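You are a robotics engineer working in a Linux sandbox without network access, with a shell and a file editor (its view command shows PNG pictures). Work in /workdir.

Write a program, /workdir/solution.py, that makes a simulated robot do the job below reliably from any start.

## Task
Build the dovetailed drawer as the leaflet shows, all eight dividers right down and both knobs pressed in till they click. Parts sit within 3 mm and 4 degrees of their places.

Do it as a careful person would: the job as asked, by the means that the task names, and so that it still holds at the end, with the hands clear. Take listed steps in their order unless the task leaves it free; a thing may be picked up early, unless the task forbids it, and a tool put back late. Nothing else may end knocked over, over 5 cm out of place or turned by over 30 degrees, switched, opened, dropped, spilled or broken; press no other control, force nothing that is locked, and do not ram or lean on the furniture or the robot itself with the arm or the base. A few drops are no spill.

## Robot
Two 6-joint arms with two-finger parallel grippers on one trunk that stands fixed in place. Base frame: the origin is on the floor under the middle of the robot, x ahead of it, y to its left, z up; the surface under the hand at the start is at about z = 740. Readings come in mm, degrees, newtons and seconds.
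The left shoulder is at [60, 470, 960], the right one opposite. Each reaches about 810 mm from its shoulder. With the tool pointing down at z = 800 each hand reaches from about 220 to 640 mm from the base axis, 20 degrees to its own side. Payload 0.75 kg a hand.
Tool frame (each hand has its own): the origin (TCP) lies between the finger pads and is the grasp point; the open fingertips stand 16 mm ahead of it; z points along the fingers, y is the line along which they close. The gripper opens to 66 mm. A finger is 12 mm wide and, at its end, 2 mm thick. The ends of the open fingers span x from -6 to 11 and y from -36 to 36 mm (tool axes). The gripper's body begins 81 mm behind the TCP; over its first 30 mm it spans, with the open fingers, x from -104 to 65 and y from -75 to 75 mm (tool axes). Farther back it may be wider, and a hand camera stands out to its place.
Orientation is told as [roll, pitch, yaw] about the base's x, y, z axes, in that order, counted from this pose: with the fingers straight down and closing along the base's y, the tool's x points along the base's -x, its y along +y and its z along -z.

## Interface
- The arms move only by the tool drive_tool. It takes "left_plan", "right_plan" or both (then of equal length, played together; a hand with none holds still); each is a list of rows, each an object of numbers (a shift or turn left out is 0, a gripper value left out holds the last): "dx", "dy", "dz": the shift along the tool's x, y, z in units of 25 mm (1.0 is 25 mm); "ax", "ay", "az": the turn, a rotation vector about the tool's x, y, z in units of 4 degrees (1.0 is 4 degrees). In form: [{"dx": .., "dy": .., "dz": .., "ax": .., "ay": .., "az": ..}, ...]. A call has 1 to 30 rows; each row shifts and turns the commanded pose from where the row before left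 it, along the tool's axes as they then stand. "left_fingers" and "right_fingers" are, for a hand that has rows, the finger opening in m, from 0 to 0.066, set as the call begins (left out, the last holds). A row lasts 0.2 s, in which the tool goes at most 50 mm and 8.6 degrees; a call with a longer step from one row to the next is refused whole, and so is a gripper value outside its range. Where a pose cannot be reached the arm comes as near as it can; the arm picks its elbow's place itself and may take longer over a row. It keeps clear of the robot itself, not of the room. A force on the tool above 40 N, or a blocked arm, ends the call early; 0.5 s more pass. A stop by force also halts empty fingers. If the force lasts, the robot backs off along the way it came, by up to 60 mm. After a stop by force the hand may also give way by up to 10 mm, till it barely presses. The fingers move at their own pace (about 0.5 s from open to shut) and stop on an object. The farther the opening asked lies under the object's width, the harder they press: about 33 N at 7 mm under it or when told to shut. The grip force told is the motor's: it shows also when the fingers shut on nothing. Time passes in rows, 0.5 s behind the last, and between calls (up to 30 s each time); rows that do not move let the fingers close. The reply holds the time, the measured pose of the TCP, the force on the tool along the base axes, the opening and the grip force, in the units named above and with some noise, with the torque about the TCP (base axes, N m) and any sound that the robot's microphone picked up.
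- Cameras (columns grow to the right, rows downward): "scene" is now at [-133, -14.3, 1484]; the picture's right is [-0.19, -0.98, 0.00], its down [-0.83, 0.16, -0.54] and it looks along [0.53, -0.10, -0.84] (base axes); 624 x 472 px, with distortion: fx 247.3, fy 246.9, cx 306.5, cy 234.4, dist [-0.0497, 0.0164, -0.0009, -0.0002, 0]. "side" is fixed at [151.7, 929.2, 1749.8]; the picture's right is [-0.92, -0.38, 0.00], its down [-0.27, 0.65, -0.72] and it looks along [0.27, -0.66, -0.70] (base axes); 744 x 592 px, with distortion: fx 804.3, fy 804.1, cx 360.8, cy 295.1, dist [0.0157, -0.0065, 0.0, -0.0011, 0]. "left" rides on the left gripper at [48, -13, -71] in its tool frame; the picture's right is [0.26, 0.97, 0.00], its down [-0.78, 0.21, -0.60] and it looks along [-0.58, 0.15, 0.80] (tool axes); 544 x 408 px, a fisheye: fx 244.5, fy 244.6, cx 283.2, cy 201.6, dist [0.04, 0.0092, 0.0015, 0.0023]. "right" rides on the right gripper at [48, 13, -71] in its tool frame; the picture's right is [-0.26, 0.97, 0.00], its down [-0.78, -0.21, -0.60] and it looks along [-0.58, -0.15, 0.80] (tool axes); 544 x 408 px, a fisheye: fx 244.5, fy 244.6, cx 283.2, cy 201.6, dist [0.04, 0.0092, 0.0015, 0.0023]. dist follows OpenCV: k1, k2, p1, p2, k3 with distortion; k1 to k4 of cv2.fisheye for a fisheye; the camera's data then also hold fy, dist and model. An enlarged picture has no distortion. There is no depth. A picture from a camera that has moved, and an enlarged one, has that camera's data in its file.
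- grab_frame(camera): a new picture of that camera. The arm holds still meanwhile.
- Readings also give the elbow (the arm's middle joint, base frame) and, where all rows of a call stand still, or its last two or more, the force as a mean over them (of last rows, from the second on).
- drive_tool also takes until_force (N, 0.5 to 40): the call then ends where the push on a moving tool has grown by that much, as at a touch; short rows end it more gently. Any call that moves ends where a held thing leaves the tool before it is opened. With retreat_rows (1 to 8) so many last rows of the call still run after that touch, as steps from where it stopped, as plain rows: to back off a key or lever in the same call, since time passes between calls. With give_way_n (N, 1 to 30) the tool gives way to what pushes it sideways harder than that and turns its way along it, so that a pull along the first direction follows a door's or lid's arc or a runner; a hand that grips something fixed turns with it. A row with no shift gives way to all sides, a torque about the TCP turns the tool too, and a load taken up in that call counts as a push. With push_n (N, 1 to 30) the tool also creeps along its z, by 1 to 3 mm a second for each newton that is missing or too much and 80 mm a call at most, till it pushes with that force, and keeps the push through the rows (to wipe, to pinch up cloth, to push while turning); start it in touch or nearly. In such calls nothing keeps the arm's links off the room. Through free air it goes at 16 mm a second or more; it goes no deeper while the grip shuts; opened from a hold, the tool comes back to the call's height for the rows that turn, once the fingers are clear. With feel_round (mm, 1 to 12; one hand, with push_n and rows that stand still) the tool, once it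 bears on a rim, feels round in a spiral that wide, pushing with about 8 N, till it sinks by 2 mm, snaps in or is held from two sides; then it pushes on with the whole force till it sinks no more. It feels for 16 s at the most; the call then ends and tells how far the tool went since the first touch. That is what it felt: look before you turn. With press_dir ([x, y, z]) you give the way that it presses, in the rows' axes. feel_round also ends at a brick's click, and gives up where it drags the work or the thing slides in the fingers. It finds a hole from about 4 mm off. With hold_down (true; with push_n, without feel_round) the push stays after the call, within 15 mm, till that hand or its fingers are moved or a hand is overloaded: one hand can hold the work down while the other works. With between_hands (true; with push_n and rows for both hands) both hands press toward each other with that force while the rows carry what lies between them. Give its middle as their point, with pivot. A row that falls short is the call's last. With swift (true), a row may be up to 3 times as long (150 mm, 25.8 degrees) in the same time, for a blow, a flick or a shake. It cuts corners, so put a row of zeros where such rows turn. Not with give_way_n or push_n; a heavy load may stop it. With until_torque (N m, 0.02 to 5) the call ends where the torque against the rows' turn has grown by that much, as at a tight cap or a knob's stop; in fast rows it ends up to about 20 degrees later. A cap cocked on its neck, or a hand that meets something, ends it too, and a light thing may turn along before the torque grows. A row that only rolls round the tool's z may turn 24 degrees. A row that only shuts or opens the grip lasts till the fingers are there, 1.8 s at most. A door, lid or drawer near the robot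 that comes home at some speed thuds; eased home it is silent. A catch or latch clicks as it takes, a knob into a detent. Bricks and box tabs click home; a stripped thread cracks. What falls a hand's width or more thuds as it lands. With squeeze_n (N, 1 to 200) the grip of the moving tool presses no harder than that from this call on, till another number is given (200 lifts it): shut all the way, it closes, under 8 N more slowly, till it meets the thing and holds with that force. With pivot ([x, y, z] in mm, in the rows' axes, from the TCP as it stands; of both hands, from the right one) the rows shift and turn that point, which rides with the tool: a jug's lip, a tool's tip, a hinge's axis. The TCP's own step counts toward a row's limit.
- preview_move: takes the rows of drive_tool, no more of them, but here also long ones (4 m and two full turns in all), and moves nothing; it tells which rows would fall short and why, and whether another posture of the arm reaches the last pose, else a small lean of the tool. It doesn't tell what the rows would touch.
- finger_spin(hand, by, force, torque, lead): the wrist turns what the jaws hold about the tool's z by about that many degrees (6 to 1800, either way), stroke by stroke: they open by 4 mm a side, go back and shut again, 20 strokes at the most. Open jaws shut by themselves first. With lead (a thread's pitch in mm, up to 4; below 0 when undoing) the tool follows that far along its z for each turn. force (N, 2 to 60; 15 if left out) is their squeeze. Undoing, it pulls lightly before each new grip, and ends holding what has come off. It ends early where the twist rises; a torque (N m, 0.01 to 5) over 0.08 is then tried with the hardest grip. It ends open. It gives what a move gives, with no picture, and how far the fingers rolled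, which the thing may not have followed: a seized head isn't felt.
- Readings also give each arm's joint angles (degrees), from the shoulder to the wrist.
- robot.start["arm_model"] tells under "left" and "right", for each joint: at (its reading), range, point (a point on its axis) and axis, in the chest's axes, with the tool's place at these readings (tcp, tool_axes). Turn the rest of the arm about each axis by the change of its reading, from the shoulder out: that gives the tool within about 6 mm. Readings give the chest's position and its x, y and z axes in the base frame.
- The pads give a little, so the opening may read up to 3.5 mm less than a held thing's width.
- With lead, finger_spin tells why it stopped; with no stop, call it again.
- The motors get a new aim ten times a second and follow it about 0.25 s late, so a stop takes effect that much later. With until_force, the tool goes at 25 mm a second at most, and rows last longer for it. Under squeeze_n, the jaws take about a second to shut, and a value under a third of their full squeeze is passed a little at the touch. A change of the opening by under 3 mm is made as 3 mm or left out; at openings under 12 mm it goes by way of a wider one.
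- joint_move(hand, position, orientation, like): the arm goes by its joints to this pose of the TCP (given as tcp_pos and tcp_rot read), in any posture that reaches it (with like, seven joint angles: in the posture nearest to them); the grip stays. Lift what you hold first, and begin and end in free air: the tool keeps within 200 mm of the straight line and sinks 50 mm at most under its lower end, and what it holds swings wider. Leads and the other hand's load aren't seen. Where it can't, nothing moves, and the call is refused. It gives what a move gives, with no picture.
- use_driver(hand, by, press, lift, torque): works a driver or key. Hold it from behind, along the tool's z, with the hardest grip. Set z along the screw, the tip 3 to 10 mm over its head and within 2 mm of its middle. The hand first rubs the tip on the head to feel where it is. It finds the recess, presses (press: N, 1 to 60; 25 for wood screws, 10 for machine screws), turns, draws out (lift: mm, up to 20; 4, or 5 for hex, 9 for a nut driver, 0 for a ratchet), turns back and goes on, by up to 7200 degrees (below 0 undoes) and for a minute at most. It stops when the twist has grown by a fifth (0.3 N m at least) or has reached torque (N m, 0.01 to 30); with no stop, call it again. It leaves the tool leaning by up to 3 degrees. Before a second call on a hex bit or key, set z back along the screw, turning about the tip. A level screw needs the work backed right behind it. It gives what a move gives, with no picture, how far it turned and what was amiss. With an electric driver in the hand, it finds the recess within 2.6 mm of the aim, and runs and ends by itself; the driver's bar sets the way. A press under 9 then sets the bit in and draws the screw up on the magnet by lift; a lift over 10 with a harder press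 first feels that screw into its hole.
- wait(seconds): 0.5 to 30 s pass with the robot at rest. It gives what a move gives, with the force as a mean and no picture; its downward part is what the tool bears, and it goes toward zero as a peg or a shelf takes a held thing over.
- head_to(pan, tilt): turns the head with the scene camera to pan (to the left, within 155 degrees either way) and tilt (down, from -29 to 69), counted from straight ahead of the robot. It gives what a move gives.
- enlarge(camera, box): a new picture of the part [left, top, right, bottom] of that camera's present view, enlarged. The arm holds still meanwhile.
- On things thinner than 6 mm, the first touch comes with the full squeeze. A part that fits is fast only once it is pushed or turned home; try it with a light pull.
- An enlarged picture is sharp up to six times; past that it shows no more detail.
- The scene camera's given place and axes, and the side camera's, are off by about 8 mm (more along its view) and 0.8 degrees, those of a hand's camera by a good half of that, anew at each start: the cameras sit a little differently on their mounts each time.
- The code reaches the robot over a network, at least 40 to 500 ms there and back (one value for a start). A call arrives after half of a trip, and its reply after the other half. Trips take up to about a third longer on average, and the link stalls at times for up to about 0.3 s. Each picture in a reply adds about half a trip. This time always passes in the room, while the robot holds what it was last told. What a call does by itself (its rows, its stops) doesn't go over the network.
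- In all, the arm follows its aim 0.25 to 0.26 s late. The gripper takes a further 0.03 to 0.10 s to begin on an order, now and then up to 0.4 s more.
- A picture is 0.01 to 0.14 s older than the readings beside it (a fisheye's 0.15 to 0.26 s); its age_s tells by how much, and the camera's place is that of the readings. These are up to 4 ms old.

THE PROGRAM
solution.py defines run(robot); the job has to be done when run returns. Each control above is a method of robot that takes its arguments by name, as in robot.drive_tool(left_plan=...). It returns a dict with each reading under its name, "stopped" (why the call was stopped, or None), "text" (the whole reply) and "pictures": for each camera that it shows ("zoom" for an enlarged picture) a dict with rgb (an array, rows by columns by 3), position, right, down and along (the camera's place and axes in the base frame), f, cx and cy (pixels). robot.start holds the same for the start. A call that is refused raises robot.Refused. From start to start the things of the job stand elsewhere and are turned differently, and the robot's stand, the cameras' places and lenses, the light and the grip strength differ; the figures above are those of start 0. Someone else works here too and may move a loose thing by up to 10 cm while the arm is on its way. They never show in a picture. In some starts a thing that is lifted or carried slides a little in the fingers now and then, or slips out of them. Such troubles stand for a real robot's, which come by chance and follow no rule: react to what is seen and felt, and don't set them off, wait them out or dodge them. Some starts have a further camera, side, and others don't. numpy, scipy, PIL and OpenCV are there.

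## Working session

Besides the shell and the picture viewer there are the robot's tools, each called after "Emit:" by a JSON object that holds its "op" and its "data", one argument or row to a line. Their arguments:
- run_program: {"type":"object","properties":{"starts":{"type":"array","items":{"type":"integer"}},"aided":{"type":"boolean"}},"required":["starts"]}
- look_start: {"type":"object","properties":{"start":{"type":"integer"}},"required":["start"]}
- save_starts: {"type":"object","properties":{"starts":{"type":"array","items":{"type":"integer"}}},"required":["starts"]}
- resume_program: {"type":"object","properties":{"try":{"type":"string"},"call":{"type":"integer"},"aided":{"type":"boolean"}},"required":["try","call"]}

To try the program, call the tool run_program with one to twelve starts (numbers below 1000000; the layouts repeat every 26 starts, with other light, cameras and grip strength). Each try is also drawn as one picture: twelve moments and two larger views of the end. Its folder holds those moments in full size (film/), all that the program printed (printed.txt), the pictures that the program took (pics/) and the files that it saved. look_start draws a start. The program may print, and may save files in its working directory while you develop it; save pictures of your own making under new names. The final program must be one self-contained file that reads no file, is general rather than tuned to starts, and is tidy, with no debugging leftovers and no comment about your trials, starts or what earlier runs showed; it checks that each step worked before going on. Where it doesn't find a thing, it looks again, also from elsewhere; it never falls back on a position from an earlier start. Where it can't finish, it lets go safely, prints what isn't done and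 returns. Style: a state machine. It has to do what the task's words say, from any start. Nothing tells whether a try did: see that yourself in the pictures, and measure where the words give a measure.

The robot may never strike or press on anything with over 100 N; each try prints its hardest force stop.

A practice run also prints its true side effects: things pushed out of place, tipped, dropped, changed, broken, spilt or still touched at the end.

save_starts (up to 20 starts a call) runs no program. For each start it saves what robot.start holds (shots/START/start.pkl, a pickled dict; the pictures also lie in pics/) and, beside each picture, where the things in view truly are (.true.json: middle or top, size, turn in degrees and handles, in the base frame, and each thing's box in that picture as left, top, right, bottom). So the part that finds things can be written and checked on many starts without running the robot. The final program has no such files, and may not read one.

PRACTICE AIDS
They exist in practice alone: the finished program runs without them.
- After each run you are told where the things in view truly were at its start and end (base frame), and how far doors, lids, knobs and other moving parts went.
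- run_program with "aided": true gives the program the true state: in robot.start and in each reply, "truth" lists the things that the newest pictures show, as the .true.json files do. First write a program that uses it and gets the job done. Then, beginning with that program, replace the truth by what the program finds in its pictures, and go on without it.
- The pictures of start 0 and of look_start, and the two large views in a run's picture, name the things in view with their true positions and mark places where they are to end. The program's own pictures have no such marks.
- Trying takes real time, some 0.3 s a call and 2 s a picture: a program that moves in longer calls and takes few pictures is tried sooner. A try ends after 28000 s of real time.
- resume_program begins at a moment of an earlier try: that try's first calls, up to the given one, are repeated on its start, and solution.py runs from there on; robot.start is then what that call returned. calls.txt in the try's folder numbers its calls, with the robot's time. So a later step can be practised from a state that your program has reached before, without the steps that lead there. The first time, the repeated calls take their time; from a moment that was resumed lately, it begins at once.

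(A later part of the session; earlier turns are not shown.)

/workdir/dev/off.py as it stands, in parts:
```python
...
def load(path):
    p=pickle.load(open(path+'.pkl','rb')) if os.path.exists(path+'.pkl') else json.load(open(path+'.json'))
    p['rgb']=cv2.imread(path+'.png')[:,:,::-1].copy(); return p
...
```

```bash
cd /workdir/dev; cat c_vision.py
```

```text
# ---------------------------------------------------------------- pictures

class Camera:
    """The place of a camera; pictures taken from one place share it."""

    def __init__(self, T):
        self.T = T


def camera_pose(picture):
    axes = np.array([picture["right"], picture["down"], picture["along"]]).T
    return pose(picture["position"], Rotation.from_matrix(axes).as_matrix())


class View:
    """One picture with its lens. Screens are bodies that may hide things, but are not looked for."""

    def __init__(self, picture, camera, screens=()):
        self.camera, self.screens = camera, list(screens)
        self.rgb = cv2.GaussianBlur(picture["rgb"].astype(np.float32), (0, 0), 0.6)
        self.height, self.width = self.rgb.shape[:2]
        self.focal = np.array([picture["f"], picture.get("fy", picture["f"])])
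        self.centre = np.array([picture["cx"], picture["cy"]]) + PIXEL_SHIFT
        self.model, self.dist = picture.get("model"), picture.get("dist")
        self.chamfer = None

    def pixels(self, points):
        """Columns and rows of base-frame points; far outside the picture for what the lens can't see."""
        x, y, z = carry(inverse(self.camera.T), points).T
        k = self.dist
        if self.model == "fisheye":
            radius = np.hypot(x, y) + 1e-9
            angle = np.arctan2(radius, z)
            seen = angle < 66 * DEG
            scale = angle * np.polyval([k[3], k[2], k[1], k[0], 1], angle ** 2) / radius
            x, y = x * scale, y * scale
        else:
            seen = np.hypot(x, y) < 2.5 * z
            x, y = x / np.where(seen, z, 1e3), y / np.where(seen, z, 1e3)
            if self.model == "radial":
                r2 = x * x + y * y
                gain = np.polyval([k[4], k[1], k[0], 1], r2)
                x, y = (x * gain + 2 * k[2] * x * y + k[3] * (r2 + 2 * x * x),
                        y * gain + k[2] * (r2 + 2 * y * y) + 2 * k[3] * x * y)
        return np.where(seen[:, None], np.c_[x, y] * self.focal + self.centre, -1e4)

    def slopes(self, points):
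        """How the pixels move with the points: n x 2 x 3."""
        here = self.pixels(points)
        return np.stack([self.pixels(points + 0.01 * e) - here for e in np.eye(3)], axis=2).clip(-1, 1) * 100

    def inside(self, uv, margin=0):
        return ((uv >= margin) & (uv < np.array([self.width, self.height]) - 1 - margin)).all(-1)

    def colours(self, uv):
        """The picture at pixels given as rows x columns x 2."""
        uv = uv.astype(np.float32)
        return cv2.remap(self.rgb, uv[..., 0], uv[..., 1], cv2.INTER_LINEAR, borderMode=cv2.BORDER_REPLICATE)

    def edge_distances(self):
        """Pixels to the nearest edge, by its sort (outline, lit crease) and by the way that it faces."""
        if self.chamfer is None:
            smooth = cv2.GaussianBlur(self.rgb, (0, 0), 0.7)
            maps = []
            for feature, least in ((woodness(smooth), 0.03), (np.log(smooth.sum(2) + 60), 0.025)):
                gx, gy = (cv2.Sobel(feature, cv2.CV_32F, i, 1 - i) * 125 for i in (1, 0))
                found = cv2.Canny(gx.astype(np.int16), gy.astype(np.int16), least * 700, least * 1000, L2gradient=True) > 0
                facing = np.arctan2(-gy[found], -gx[found])
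                for k in range(FACINGS):
                    blank = np.ones(found.shape, np.uint8)
                    blank[found] = np.abs(wrap(facing - k * 2 * np.pi / FACINGS)) > 22 * DEG
                    distance = cv2.distanceTransform(blank, cv2.DIST_L2, 3)
                    distance[[0, -1]] = distance[:, [0, -1]] = 255
                    maps.append(np.minimum(distance, 255).astype(np.uint8))
            self.chamfer = np.array(maps)
        return self.chamfer

    def hits(self, bodies, points, grow=0.0):
        eye = self.camera.T[:3, 3]
        out = np.full(len(points), np.inf)
        for body in bodies:
            back = inverse(body.T)
            out = np.minimum(out, body.solid.first_hit(carry(back, eye), carry(back, points), grow))
        return out


PIXEL_SHIFT = -0.5
FACINGS = 16


def woodness(rgb):
    """Higher on every wood, pale or dark, than on the grey table and the robot."""
    rgb = rgb + 15
    return np.log(rgb[..., 0] / rgb[..., 2]) + 0.3 * np.log(rgb.sum(-1))


class Edges:
    """The points of a body's edges that a view should show, and the edges that it shows near them."""

    OUTLINE, LIT, OTHER = range(3)

    def __init__(self, view, body, others, spacing):
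        self.view, self.body = view, body
        solid, axes, eye = body.solid, body.T[:3, :3], view.camera.T[:3, 3]
        sight = unit(carry(inverse(body.T), eye) - solid.point)
        facing1, facing2 = (sight * solid.normal1).sum(1), (sight * solid.normal2).sum(1)
        bend = (solid.normal1 * solid.normal2).sum(1)
        outline = np.minimum(facing1, facing2) < 0
        crease = ((bend < 0.85) | (bend > 0.9999)) & (body.kind != "finger")
        keep = (np.maximum(facing1, facing2) > 0) & (outline | crease)
        points = carry(body.T, solid.point)
        uv = view.pixels(points)
        step = view.pixels(points + solid.along @ axes.T * 0.01) - uv
        length = np.linalg.norm(step, axis=1) * 100 * solid.STEP
        index = np.flatnonzero(keep & view.inside(uv, 4) & (solid.rank * spacing < length) & (length < 100))
        bodies = [body] + [b for b in others if b is not body]
        reach = np.linalg.norm(points[index] - eye, axis=1)
        index = index[(view.hits(bodies, points[index], -0.1) > 1 - 0.5 / reach)
                      & (view.hits(view.screens, points[index]) > 1)]

        # The normal points away from the face that is seen (of an outline) or lit (of a crease).
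        up1, up2 = solid.normal1[index] @ axes[2], solid.normal2[index] @ axes[2]
        outline = outline[index]
        first = np.where(outline, facing1[index] > facing2[index], up1 >= up2)
        into = np.where(first[:, None], solid.into1[index], solid.into2[index]) @ axes.T
        points, slopes = points[index], view.slopes(points[index])
        normal = unit(step[index][:, ::-1] * (1, -1))
        normal *= -np.sign(np.einsum("ni,nij,nj->n", normal, slopes, into) + 1e-9)[:, None]
        across = np.einsum("ni,nij->nj", normal, slopes)
        beyond = points + across * 3 / ((across ** 2).sum(1, keepdims=True) + 1e-9)
        clear = np.isinf(view.hits(bodies, beyond))
        lit = ~outline & ((np.abs(up1 - up2) > 0.5) | (bend[index] > 0.9999))
        self.sort = np.where(outline & clear, self.OUTLINE, np.where(lit, self.LIT, self.OTHER))
        self.local, self.normal, self.origin = solid.point[index], normal, uv[index]
        self.scale = np.linalg.norm(across, axis=1)

    def __len__(self):
        return len(self.local)

    def points(self):
        return carry(self.body.T, self.local)

    def search(self, radius):
        """Finds the four clearest edges across each point, within so many pixels."""
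        steps = np.arange(-radius - 2, radius + 3)
        line = self.origin[:, None] + steps[:, None] * self.normal[:, None]
        tangent = self.normal[:, None, ::-1] * (1, -1)
        rgb = sum(self.view.colours(line + k * tangent) for k in (-1.5, 0, 1.5)) / 3
        change = rgb[:, :-2] - rgb[:, 2:]
        size = np.linalg.norm(change, axis=2)
        level = np.linalg.norm(rgb[:, 1:-1], axis=2) + 60
        light = rgb.sum(2)
        wood = -light if self.body.kind == "finger" else woodness(rgb)
        agree = np.select([self.sort[:, None] == self.OUTLINE, self.sort[:, None] == self.LIT],
                          [wood[:, :-4] > wood[:, 4:], light[:, :-4] > light[:, 4:]], True)
        before, here, after = size[:, :-2], size[:, 1:-1], size[:, 2:]
        contrast = here / level[:, 1:-1]
        strength = contrast ** 2 / (contrast ** 2 + 0.08 ** 2) * np.where(agree, 1, 0.1)
        strength *= (here >= before) & (here > after) & self.view.inside(line[:, 2:-2], 1)
        offset = steps[2:-2] + 0.5 * (before - after) / (before - 2 * here + after - 1e-6)
        best = np.argsort(-strength, axis=1)[:, :4]
        self.strength = np.take_along_axis(strength, best, 1)
        self.offset = np.where(self.strength > 0, np.take_along_axis(offset, best, 1), 1e3)

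    def misses(self):
        """Pixels from each point to each of the edges found across it."""
        return self.offset - ((self.view.pixels(self.points()) - self.origin) * self.normal).sum(1)[:, None]

    def support(self, tolerance=1.0):
        """From 0 to 1 for each point: how well the picture bears it out."""
        width = np.maximum(tolerance, 0.25 * self.scale)[:, None]
        return (self.strength * np.exp(-0.5 * (self.misses() / width) ** 2)).max(1)


def leeway(shift=0.0, turn_deg=0.0):
    """Freedoms along and about three axes, each column as long as its likely size."""
    sizes = np.r_[np.ones(3) * shift, np.ones(3) * turn_deg * DEG]
    return np.diag(sizes)[:, sizes > 0]


class Fit:
    """Moves bodies and cameras, within given freedoms, till the bodies' edges lie on the pictures' edges."""

    def __init__(self, views, bodies, others=()):
        self.views, self.bodies = list(views), list(bodies)
        self.everything = self.bodies + [b for b in others if b not in self.bodies]
        self.groups, self.home, self.edges, self.frames = [], {}, [], []
        self.value, self.covariance = np.zeros(0), np.zeros((0, 0))

    def free(self, members, frame, freedoms):
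        """Lets the members move together in the frame's axes; gives the place of the new unknowns."""
        columns = slice(len(self.value), len(self.value) + freedoms.shape[1])
        self.groups.append((list(members), frame.copy(), freedoms, columns))
        self.value = np.r_[self.value, np.zeros(freedoms.shape[1])]
        for member in members:
            self.home.setdefault(member, member.T)
        return columns

    def slide(self, members, shift, yaw_deg):
        """Lets the members move together on the table."""
        frame = flat(*members[0].T[:3, 3], yaw_of(members[0].T))
        return self.free(members, frame, leeway(np.r_[np.ones(2) * shift, 0], np.array([0, 0, yaw_deg])))

    def apply(self, value):
        """Groups that were named first carry those named later."""
        self.value, self.frames = value, []
        moved = {member: np.eye(4) for member in self.home}
        for members, frame, freedoms, columns in self.groups:
            twist = freedoms @ value[columns]
            motion = frame @ pose(twist[:3], turn(twist[3:])) @ inverse(frame)
            self.frames.append(moved[members[0]] @ frame @ pose(twist[:3]))
            for member in members:
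                moved[member] = moved[member] @ motion
        for member, motion in moved.items():
            member.T = motion @ self.home[member]

    def undo(self):
        self.apply(np.zeros(len(self.value)))

    def motion(self, points, body, camera=None):
        """How points of the body move against the camera with each freedom: n x 3 x freedoms."""
        out = np.zeros((len(points), 3, len(self.value)))
        for (members, _, freedoms, columns), frame in zip(self.groups, self.frames):
            sign = (body in members) - (camera in members)
            if sign:
                shifts, spins = frame[:3, :3] @ freedoms[:3], frame[:3, :3] @ freedoms[3:]
                swing = np.cross(spins.T, (points - frame[:3, 3])[:, None]).transpose(0, 2, 1)
                out[:, :, columns] = sign * (shifts + swing)
        return out

    def gather(self, spacing):
        self.apply(self.value)
        found = [Edges(view, body, self.everything, spacing) for view in self.views for body in self.bodies]
        self.edges = [e for e in found if len(e)]
        return bool(self.edges)

    def pixel_motion(self, edges):
        points = edges.points()
        return edges.view.slopes(points) @ self.motion(points, edges.body, edges.view.camera)

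    def seek(self, count=3000, tolerances=(10, 6, 4, 2.5)):
        """A coarse search over the whole of the freedoms, by a swarm of guesses."""
        if not self.gather(9):
            return self
        tables, stiffness = [], 0
        stride = 1 + sum(len(e) for e in self.edges) // 700
        for edges in self.edges:
            use = np.flatnonzero(edges.sort != Edges.OTHER)[::stride]
            layer = np.round(np.arctan2(edges.normal[use, 1], edges.normal[use, 0]) / (2 * np.pi) * FACINGS)
            J = self.pixel_motion(edges)[use].astype(np.float32)
            if edges.body.kind == "finger":
                layer = (layer + FACINGS / 2) % FACINGS + FACINGS
            else:
                layer = layer % FACINGS + FACINGS * edges.sort[use]
            tables.append((edges.view, layer.astype(int), edges.origin[use], J))
            across = np.einsum("ni,nij->nj", edges.normal[use], J)
            stiffness = stiffness + across.T @ across
        total = max(1, sum(len(table[1]) for table in tables))
        dice, start = np.random.default_rng(0), self.value
        swarm = dice.normal(size=(count, len(start))) * dice.uniform(0.3, 1.5, (count, 1))
        swarm[0] = start
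        for tolerance in tolerances:
            score = -0.003 * (swarm ** 2).sum(1) * total
            step = (swarm - start).astype(np.float32).T
            for view, layer, origin, J in tables:
                u = (origin[:, :1] + 0.5 + J[:, 0] @ step).clip(0, view.width - 1).astype(int)
                v = (origin[:, 1:] + 0.5 + J[:, 1] @ step).clip(0, view.height - 1).astype(int)
                worth = np.maximum(0, 1 - np.arange(256, dtype=np.float32) / tolerance)
                score += worth[view.edge_distances()[layer[:, None], v, u]].sum(0)
            best = swarm[np.argsort(-score)[:40]]
            spread = np.linalg.inv(2 * np.eye(len(start)) + stiffness / total / (0.4 * tolerance) ** 2)
            noise = dice.normal(size=(count // 3, len(start))) @ np.linalg.cholesky(spread).T
            swarm = np.vstack([best, best[np.arange(len(noise)) % len(best)] + noise * dice.uniform(0.2, 1, (len(noise), 1))])
        self.apply(swarm[0])
        return self

    def refine(self, widths=(6, 3, 1.5, 0.8)):
        """Pulls each point to the edges near it, with a reach (in pixels) that narrows step by step."""
        self.covariance = np.eye(len(self.value))
        for stage, width in enumerate(widths):
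            if stage in (0, len(widths) - 2):
                if not self.gather(5):
                    return self
                for edges in self.edges:
                    edges.search(int(2.5 * width + 3))
            rows = [np.einsum("ni,nij->nj", e.normal, self.pixel_motion(e)) for e in self.edges]
            for _ in range(5):
                normal, pull = np.eye(len(self.value)), -self.value
                for edges, J in zip(self.edges, rows):
                    reach = np.maximum(width, 0.2 * edges.scale)
                    miss = edges.misses()
                    odds = edges.strength * np.exp(-0.5 * (miss / reach[:, None]) ** 2)
                    odds /= odds.sum(1, keepdims=True) + 0.15
                    trust = np.where(edges.sort == Edges.OTHER, 0.15, 0.3) / reach ** 2
                    normal += (J.T * (trust * odds.sum(1))) @ J
                    pull += J.T @ (trust * (odds * miss).sum(1))
                self.apply(self.value + np.linalg.solve(normal, pull))
            self.covariance = np.linalg.inv(normal)
        return self

    def support(self, body=None, view=None):
        """The share of the expected edge points that the pictures bear out, and their number."""
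        parts = [e.support() for e in self.edges if body in (None, e.body) and view in (None, e.view)]
        scores = np.concatenate(parts) if parts else np.zeros(0)
        return scores.sum() / max(len(scores), 1), len(scores)
```

```bash
cd /workdir/dev; cat d_arm.py; cat z_exp.py e7.py off.py
```

```text
# ---------------------------------------------------------------- arms

DOWN = np.diag([-1.0, 1.0, -1.0])
JOINT_LOW = np.array([-170, -85, 0, -165, 8, -171]) * DEG
JOINT_HIGH = np.array([170, 77, 160, 165, 122, 171]) * DEG


def tool_pose(reply, hand):
    axes = Rotation.from_euler("xyz", reply[hand + "_tcp_rot"], degrees=True).as_matrix()
    return pose(reply[hand + "_tcp_pos"], axes @ DOWN)


class Chain:
    """An arm's joints: waist, shoulder, elbow, forearm roll, wrist pitch and wrist roll, all 0 when upright."""

    AXES = (EZ, EY, EY, EZ, EY, EZ)

    def __init__(self, start, hand):
        model = start["arm_model"][hand]
        points = np.array(model["point"] + [model["tcp"]])[[1, 3, 5, 7]]
        self.shoulder = points[0] + start["chest position"]
        self.upper, self.fore, self.palm = np.linalg.norm(np.diff(points, axis=0), axis=1)

    def frames(self, q):
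        """The frame of each link, and last that of the tool."""
        T, out = pose(self.shoulder), []
        for axis, angle, length in zip(self.AXES, q, (0, self.upper, self.fore, 0, 0, self.palm)):
            T = T @ pose(axes=turn(axis * angle))
            out.append(T)
            T = T @ pose(EZ * length)
        return out + [T]

    def tool(self, q):
        return self.frames(q)[-1]

    def jacobian(self, q):
        """Shift and turn of the tool for each joint, in the base's axes."""
        *links, tool = self.frames(q)
        axes = np.array([T[:3, :3] @ axis for T, axis in zip(links, self.AXES)])
        return np.vstack([np.cross(axes, tool[:3, 3] - np.array(links)[:, :3, 3]).T, axes.T])

    def joints(self, T):
        x, y, z = T[:3, 3] - self.palm * T[:3, 2] - self.shoulder
        reach = np.linalg.norm((x, y, z))
        elbow = np.arccos(np.clip((reach ** 2 - self.upper ** 2 - self.fore ** 2) / (2 * self.upper * self.fore), -1, 1))
        shoulder = np.arctan2(np.hypot(x, y), z) - np.arctan2(self.fore * np.sin(elbow), self.upper + self.fore * np.cos(elbow))
        waist = np.arctan2(y, x)
        M = (turn(EZ * waist) @ turn(EY * (shoulder + elbow))).T @ T[:3, :3]
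        return np.array([waist, shoulder, elbow, np.arctan2(M[1, 2], M[0, 2]), np.arccos(np.clip(M[2, 2], -1, 1)),
                         np.arctan2(M[2, 1], -M[2, 0])])


class Trouble(Exception):
    """A step did not go as it should."""


class Calibration:
    """Where the tool truly is at given joint readings; a Kalman filter learns it from the hand camera."""

    # Shift and tilt of the arm's foot, joint offsets, sag of the links, shift and turn of the tool.
    SPREAD = np.r_[[6] * 3, [0.5 * DEG] * 2, np.array([1, 0.6, 0.6, 1, 1, 2]) * DEG, [0.6 * DEG] * 4, [3] * 3, [2 * DEG] * 3]
    DRIFT = np.r_[[0.7] * 3, np.zeros(12), [0.3] * 3, [0.25 * DEG] * 3]

    def __init__(self, chain):
        self.chain, self.state, self.covariance = chain, np.zeros(len(self.SPREAD)), np.diag(self.SPREAD ** 2)
        self.last = None

    def tool(self, q, state=None):
        s = self.state if state is None else state
        upper, fore, hand = np.sin(np.cumsum(q[[1, 2, 4]]))
        sag = np.array([0, s[11] * upper + s[12] * fore, s[13] * fore, 0, s[14] * hand, 0])
        foot = pose(s[:3]) @ about(self.chain.shoulder, (s[3], s[4], 0))
        return foot @ self.chain.tool(q + s[5:11] + sag) @ pose(s[15:18], turn(s[18:21]))

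    def joints(self, T):
        """The readings at which the tool is truly at this pose."""
        q = self.chain.joints(T)
        for _ in range(4):
            q = self.chain.joints(T @ inverse(self.tool(q)) @ self.chain.tool(q))
        return q

    def doubt(self, q):
        """The freedoms of the tool's pose at these readings, about its place and in the base's axes."""
        if self.last is not None:
            way = np.linalg.norm((q - self.last) * (1, 1, 1, 0.5, 0.5, 0.3))
            self.covariance += np.diag(self.DRIFT ** 2) * min(1.0, 0.03 + way / (40 * DEG))
        self.last, here = q, self.tool(q)
        steps = np.diag(self.SPREAD) * 0.01
        slope = np.array([twist(here, self.tool(q, self.state + step)) / step.sum() for step in steps]).T
        freedoms = np.linalg.cholesky(slope @ self.covariance @ slope.T)
        self.gain = np.linalg.solve(freedoms, slope @ self.covariance).T
        self.freedoms = freedoms
        return freedoms

    def learn(self, T, covariance):
        """Takes in the pose that a fit has found within the freedoms last given."""
        for _ in range(3):
            self.state = self.state + self.gain @ np.linalg.solve(self.freedoms, twist(self.tool(self.last), T))
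        self.covariance = self.covariance - self.gain @ (np.eye(6) - covariance) @ self.gain.T


class Arm:
    """Moves a tool to true poses: the aims that it sends allow for the joints' sag and friction."""

    def __init__(self, rig, hand):
        self.rig, self.hand, self.side = rig, hand, 1 if hand == "left" else -1
        self.chain = Chain(rig.reply, hand)
        self.calibration = Calibration(self.chain)
        self.q = self.chain.joints(tool_pose(rig.reply, hand))
        self.aim = self.chain.tool(self.q)
        self.heading = np.ones(6)
        self.lag_found = {1: np.zeros(6), -1: np.zeros(6)}
        self.lens = rig.reply["pictures"][hand]
        self.given_mount = inverse(self.aim) @ camera_pose(self.lens)
        self.mount = self.given_mount
        self.held, self.grip = None, np.eye(4)

    @property
    def pose(self):
        return self.calibration.tool(self.q)

    @property
    def opening(self):
        return self.rig.reply[self.hand + "_width"]

    @property
    def force(self):
        reply = self.rig.reply
        return np.array(reply.get(self.hand + "_mean force", reply[self.hand + "_contact_force"]))

    def read(self, T):
        """Takes in a new reading of the tool's pose."""
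        self.q = self.chain.joints(T)
        if self.held:
            self.held.T = self.pose @ self.grip

    def fingers(self, T, solids=FINGERS, kind="arm"):
        return [Body(kind, T @ pose(EY * side * self.opening / 2), solids[side]) for side in (-1, 1)]

    def bodies(self):
        links = self.chain.frames(self.q)
        return self.fingers(self.pose) + [Body("arm", self.pose, PALM)] + [Body("arm", links[k], LINK) for k in (1, 2)]

    def lag(self, q, heading):
        """How far each joint stands beyond its aim when it has come in this direction."""
        upper, fore = np.sin(np.cumsum(q[1:3]))
        load = 0.55 * upper + 0.45 * fore
        sag = np.array([0, 1.65 * load, 0.3, 0, 0, 0])
        friction = np.array([0.13, 0.25 + 0.95 * load, 0.48, 0.2, 0.3, 0.22])
        found = np.where(heading > 0, self.lag_found[1], self.lag_found[-1])
        return (sag - heading * friction) * DEG + found

    def send(self, aims, opening=None, **options):
        """Plays commanded poses; a stop lifts the hand clear and is a trouble."""
        rows = []
        for aim in aims:
            start, (distance, angle) = self.aim, apart(self.aim, aim)
            count = int(max(distance / 48, angle / (8.3 * DEG))) + 1
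            for k in range(1, count + 1):
                step = inverse(self.aim) @ between(start, aim, k / count)
                rows.append(dict(zip(("dx", "dy", "dz", "ax", "ay", "az"),
                                     np.r_[step[:3, 3] / 25, turn_of(step) / (4 * DEG)].tolist())))
                self.aim = between(start, aim, k / count)
        if opening is not None:
            options[self.hand + "_fingers"] = float(np.clip(opening, 0, 66)) / 1000
        for k in range(0, len(rows), 30):
            stopped = self.rig.call("drive_tool", **{self.hand + "_plan": rows[k:k + 30]}, **options)["stopped"]
            if stopped:
                self.aim = self.chain.tool(self.q - self.lag(self.q, np.zeros(6)))
                return stopped
        return None

    def follow(self, path, rest=1, opening=None, free=True):
        """Goes through these joint readings, one a row. In free air it learns how far the joints lag."""
        start, aims, reached = self.q, [], self.q.copy()
        lag = start - self.chain.joints(self.aim)
        moved = np.zeros(6, bool)
        for q in path:
            moves = np.abs(q - reached) > np.array([0.012, 0.06, 0.04, 0.03, 0.03, 0.02]) * DEG
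            self.heading = np.where(moves, np.sign(q - reached), self.heading)
            reached, moved = np.where(moves, q, reached), moved | moves
            aims.append(self.chain.tool(reached - np.where(moved, self.lag(q, self.heading), lag)))
        stopped = self.send(aims + aims[-1:] * rest, opening)
        if stopped:
            raise Trouble(f"the {self.hand} arm was {stopped}")
        if free and rest:
            miss = np.clip(self.q - reached, -0.6 * DEG, 0.6 * DEG) * moved
            for heading, found in self.lag_found.items():
                found += 0.6 * miss * (self.heading == heading)
                np.clip(found, -1.2 * DEG, 1.2 * DEG, out=found)

    def line(self, goal, step=25.0, **options):
        """Goes straight to a true pose, by so many mm a row."""
        start, (distance, angle) = self.pose, apart(self.pose, goal)
        count = int(max(distance, angle * 250) / step) + 1
        self.follow([self.calibration.joints(between(start, goal, k / count)) for k in range(1, count + 1)], **options)

    def jump(self, goal):
        """Goes by the robot's own joint move, after which the commanded pose is known exactly."""
        q = self.calibration.joints(goal)
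        aim = self.chain.tool(q - self.lag(q, np.sign(q - self.q)))
        angles = Rotation.from_matrix(aim[:3, :3] @ DOWN).as_euler("xyz", degrees=True)
        self.rig.call("joint_move", hand=self.hand, position=aim[:3, 3].tolist(), orientation=angles.tolist())
        self.aim = aim

    def set_fingers(self, opening, rows=4):
        self.send([self.aim] * rows, opening)


class Rig:
    """The robot with its newest readings."""

    def __init__(self, robot):
        self.robot, self.reply = robot, robot.start
        self.left, self.right = self.arms = Arm(self, "left"), Arm(self, "right")

    def call(self, control, **arguments):
        self.reply = getattr(self.robot, control)(**arguments)
        for arm in self.arms:
            arm.read(tool_pose(self.reply, arm.hand))
        return self.reply

    def picture(self, camera, box=None):
        if box is None:
            return self.robot.grab_frame(camera=camera)["pictures"][camera]
        return self.robot.enlarge(camera=camera, box=[int(v) for v in box])["pictures"]["zoom"]

import pickle,time
np.set_printoptions(precision=2,suppress=True,linewidth=200,floatmode='fixed',sign=' ')
def save(name,p,**k):
    cv2.imwrite(name+'.png',p['rgb'][:,:,::-1]); pickle.dump({**{a:v for a,v in p.items() if a!='rgb'},**k},open(name+'.pkl','wb'))
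def tool(p,yaw=0,pitch=0,roll=0): return pose(p,Rotation.from_euler('xyz',[roll,pitch,yaw],degrees=True).as_matrix()@DOWN)
class X:
    def __init__(s,robot,h): s.robot,s.h,s.r=robot,h,robot.start; s.c=Chain(robot.start,h); s.cmd=s.now()
    def now(s): return tool_pose(s.r,s.h)
    def q(s): return s.c.joints(s.now())
    def F(s): return np.array(s.r.get(s.h+'_mean force',s.r[s.h+'_contact_force']))
    def play(s,Ts,fingers=None,**k):
        rows=[]
        for T in Ts:
            D=inverse(s.cmd)@T; rows.append(dict(zip(('dx','dy','dz','ax','ay','az'),map(float,np.r_[D[:3,3]/25,turn_of(D)/DEG/4])))); s.cmd=T
        if fingers is not None: k[s.h+'_fingers']=fingers/1000
        s.r=s.robot.drive_tool(**{s.h+'_plan':rows},**k)
        if s.r['stopped']: print('STOP',s.r['stopped'])
    def line(s,T,step=25,hold=0,**k):
        d,a=apart(s.cmd,T); n=int(max(1,np.ceil(d/step),np.ceil(a/DEG/7)))
        s.play([between(s.cmd,T,i/n) for i in range(1,n+1)]+[T]*hold,**k)
    def jm(s,T):
        s.r=s.robot.joint_move(hand=s.h,position=T[:3,3].tolist(),orientation=Rotation.from_matrix(T[:3,:3]@DOWN).as_euler('xyz',degrees=True).tolist()); s.cmd=T
    def shot(s,name,box=None):
        p=s.robot.enlarge(camera=s.h,box=box)['pictures']['zoom'] if box else s.robot.grab_frame(camera=s.h)['pictures'][s.h]
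        save(name,p,tcp=s.now(),width=s.r[s.h+'_width'])
def run(robot):
    rig=Rig(robot)
    for a in rig.arms: a.jump(tool([330,a.side*560,1040],a.side*20))
    rig.call('head_to',pan=0,tilt=52)
    p=rig.picture('scene'); save('scene',p); V=View(p,Camera(camera_pose(p)))
    for i,(y0,y1) in enumerate(((190,660),(-235,235),(-660,-190))):
        uv=V.pixels(np.array(box((225,800),(y0,y1),(740,796)))); save(f'sv{i}',rig.picture('scene',np.r_[uv.min(0),uv.max(0)]))
    pickle.dump(rig.reply,open('reply.pkl','wb'))
import pickle,json,glob,time,sys,os
for _f in sorted(glob.glob('/workdir/dev/[a-y]_*.py')): exec(compile(open(_f).read(),_f,'exec'))
np.set_printoptions(precision=2,suppress=True,linewidth=200,floatmode='fixed',sign=' ')
def load(path):
    p=pickle.load(open(path+'.pkl','rb')) if os.path.exists(path+'.pkl') else json.load(open(path+'.json'))
    p['rgb']=cv2.imread(path+'.png')[:,:,::-1].copy(); return p
def start(n): return pickle.load(open(f'/workdir/shots/{n%26}/start.pkl','rb'))
def truth_things(n):
    th={}
    for f in glob.glob(f'/workdir/shots/{n%26}/pics/*.true.json'):
        for t in json.load(open(f))['things']: th[(t['name'],tuple(t['centre']))]=t
    return list(th.values())
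def truth_bodies(n):
    out=[];L=[];S=[];K=[]
    for t in truth_things(n):
        x,y,_=t['centre'];a=t['yaw']*DEG;nm=t['name']
        if 'bottom' in nm: out.append(Body('bottom',flat(x,y,740,a)))
        elif 'side' in nm: out.append(Body('side',flat(x,y,740,a-np.pi/2)))
        elif 'back' in nm: out.append(Body('back',flat(x,y,740,a)))
        elif 'face' in nm: out.append(Body('face',flat(x,y,740,a)))
        elif 'long' in nm: L.append((x,y,a))
        elif 'short' in nm: S.append((x,y,a))
        elif 'knob' in nm: K.append((x,y,a))
    for G,h,k,n_ in((L,'long_holder','long',3),(S,'short_holder','short',5)):
        G=np.array(G); c=G.mean(0); d=G[np.argmax(G[:,1])]-G[np.argmin(G[:,1])]; a=np.arctan2(-d[0],d[1])
        H=flat(c[0],c[1],740,a); out.append(Body(h,H))
        out+=[Body(k,H@pose((0,(i-(n_-1)/2)*35,8))) for i in range(n_)]
    c=np.mean(K,0); H=flat(c[0],c[1],740,c[2]+np.pi/2); out.append(Body('tray',H))
    out+=[Body('knob',H@pose((7.8,s*30,20))) for s in(-1,1)]
    return out
def draw(view,fit=None,bodies=None,scale=1,crop=None):
    im=np.clip(view.rgb,0,255).astype(np.uint8)[:,:,::-1].copy()
    if scale!=1: im=cv2.resize(im,None,fx=scale,fy=scale,interpolation=cv2.INTER_CUBIC)
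    if fit is not None: es=[e for e in fit.edges if e.view is view]
    else:
        es=[e for e in(Edges(view,b,bodies,4) for b in bodies) if len(e)]
        for e in es: e.search(4)
    for e in es:
        uv=(view.pixels(e.points())+.5)*scale-.5
        for (u,v),s in zip(uv,e.support()):
            cv2.circle(im,(int(u*16),int(v*16)),14,(0,255,0) if s>.5 else (255,255,0) if s>.2 else (0,0,255),-1,cv2.LINE_AA,4)
    return im
def montage(ims,cols,w=None,out='/workdir/pics/m.png'):
    if w: ims=[cv2.resize(i,None,fx=w/i.shape[1],fy=w/i.shape[1],interpolation=cv2.INTER_AREA) for i in ims]
    w=max(i.shape[1] for i in ims); rows=[]
    for k in range(0,len(ims),cols):
        r=ims[k:k+cols]; h=max(i.shape[0] for i in r)
        r=[cv2.copyMakeBorder(i,0,h-i.shape[0],0,w-i.shape[1],0) for i in r]+[np.zeros((h,w,3),np.uint8)]*(cols-len(r)); rows.append(np.hstack(r))
    cv2.imwrite(out,np.vstack(rows))
```

```bash
cd /workdir; ls runs; ls runs/012_start27 runs/012_start27/pics; cat dev/mont.py; python - <<'E'
import pickle,cv2
for n in (27,34):
  for k in ('scene','sv0','sv1','sv2'):
    p=pickle.load(open(f'runs/012_start{n}/{k}.pkl','rb')); print(n,k,cv2.imread(f'runs/012_start{n}/{k}.png').shape,{a:(v if not isinstance(v,str) else v[:40]) for a,v in p.items()})
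E
python dev/mont.py 4 480 runs/012_start27/{scene,sv0,sv1,sv2}.png runs/012_start34/{scene,sv0,sv1,sv2}.png runs/012_start45/{scene,sv0,sv1,sv2}.png
```

```text
003_start0
004_start0
005_start0
006_start0
007_start0
008_start0
009_start0
010_start4
011_start0
012_start27
012_start29
012_start30
012_start32
012_start34
012_start45
012_start47
012_start50
012_start51
runs/012_start27:
calls.txt
film
film.png
pics
printed.txt
reply.pkl
scene.pkl
scene.png
solution.py
sv0.pkl
sv0.png
sv1.pkl
sv1.png
sv2.pkl
sv2.png

runs/012_start27/pics:
000_left.json
000_left.png
000_right.json
000_right.png
000_scene.json
000_scene.png
000_side.json
000_side.png
005_scene.json
005_scene.png
006_zoom.json
006_zoom.png
007_zoom.json
007_zoom.png
008_zoom.json
008_zoom.png
import sys,cv2,numpy as np
# usage: mont.py cols width files...
cols,w=int(sys.argv[1]),int(sys.argv[2]); ims=[]
for f in sys.argv[3:]:
    im=cv2.imread(f); s=w/im.shape[1]; im=cv2.resize(im,None,fx=s,fy=s,interpolation=cv2.INTER_AREA if s<1 else cv2.INTER_CUBIC)[:, :w]
    cv2.putText(im,f.split('/')[-1][:-4],(4,14),0,0.45,(0,255,0),1); ims.append(im)
h=max(i.shape[0] for i in ims); ims=[cv2.copyMakeBorder(i,0,h-i.shape[0],0,w-i.shape[1],0) for i in ims]
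while len(ims)%cols: ims.append(np.zeros_like(ims[0]))
cv2.imwrite('/workdir/pics/m.png',np.vstack([np.hstack(ims[i:i+cols]) for i in range(0,len(ims),cols)]))
27 scene (472, 624, 3) {'position': array([-125.3,   -0. , 1491.3]), 'right': array([ 0., -1.,  0.]), 'down': array([-0.7872,  0.    , -0.6167]), 'along': array([ 0.6167,  0.    , -0.7872]), 'f': 320.1, 'cx': 306.5, 'cy': 234.4, 'fy': 319.7, 'dist': array([-0.0497,  0.0164, -0.0009, -0.0002,  0.    ]), 'model': 'radial', 'age_s': 0.033}
27 sv0 (471, 624, 3) {'position': array([-125.3,   -0. , 1491.3]), 'right': array([ 0., -1.,  0.]), 'down': array([-0.7872,  0.    , -0.6167]), 'along': array([ 0.6167,  0.    , -0.7872]), 'f': 891.5, 'cx': 773.1, 'cy': 254.6, 'age_s': 0.029}
27 sv1 (471, 624, 3) {'position': array([-125.3,   -0. , 1491.3]), 'right': array([ 0., -1.,  0.]), 'down': array([-0.7872,  0.    , -0.6167]), 'along': array([ 0.6167,  0.    , -0.7872]), 'f': 940.6, 'cx': 314.8, 'cy': 255.8, 'age_s': 0.025}
27 sv2 (471, 624, 3) {'position': array([-125.3,   -0. , 1491.3]), 'right': array([ 0., -1.,  0.]), 'down': array([-0.7872,  0.    , -0.6167]), 'along': array([ 0.6167,  0.    , -0.7872]), 'f': 890.5, 'cx': -143.4, 'cy': 254.7, 'age_s': 0.021}
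34 scene (472, 624, 3) {'position': array([-1.2560e+02,  1.0000e-01,  1.4911e+03]), 'right': array([ 0.0015, -1.    ,  0.    ]), 'down': array([-0.7891, -0.0012, -0.6143]), 'along': array([ 0.6143,  0.0009, -0.7891]), 'f': 333.5, 'cx': 306.5, 'cy': 234.4, 'fy': 333.1, 'dist': array([-0.0497,  0.0164, -0.0009, -0.0002,  0.    ]), 'model': 'radial', 'age_s': 0.041}
34 sv0 (471, 624, 3) {'position': array([-1.2560e+02,  1.0000e-01,  1.4911e+03]), 'right': array([ 0.0015, -1.    ,  0.    ]), 'down': array([-0.7891, -0.0012, -0.6143]), 'along': array([ 0.6143,  0.0009, -0.7891]), 'f': 887.8, 'cx': 769.2, 'cy': 257.9, 'age_s': 0.042}
34 sv1 (471, 624, 3) {'position': array([-1.2560e+02,  1.0000e-01,  1.4911e+03]), 'right': array([ 0.0015, -1.    ,  0.    ]), 'down': array([-0.7891, -0.0012, -0.6143]), 'along': array([ 0.6143,  0.0009, -0.7891]), 'f': 938.2, 'cx': 313.2, 'cy': 259.2, 'age_s': 0.036}
34 sv2 (471, 624, 3) {'position': array([-1.2560e+02,  1.0000e-01,  1.4911e+03]), 'right': array([ 0.0015, -1.    ,  0.    ]), 'down': array([-0.7891, -0.0012, -0.6143]), 'along': array([ 0.6143,  0.0009, -0.7891]), 'f': 886.8, 'cx': -142.6, 'cy': 257.8, 'age_s': 0.023}
```

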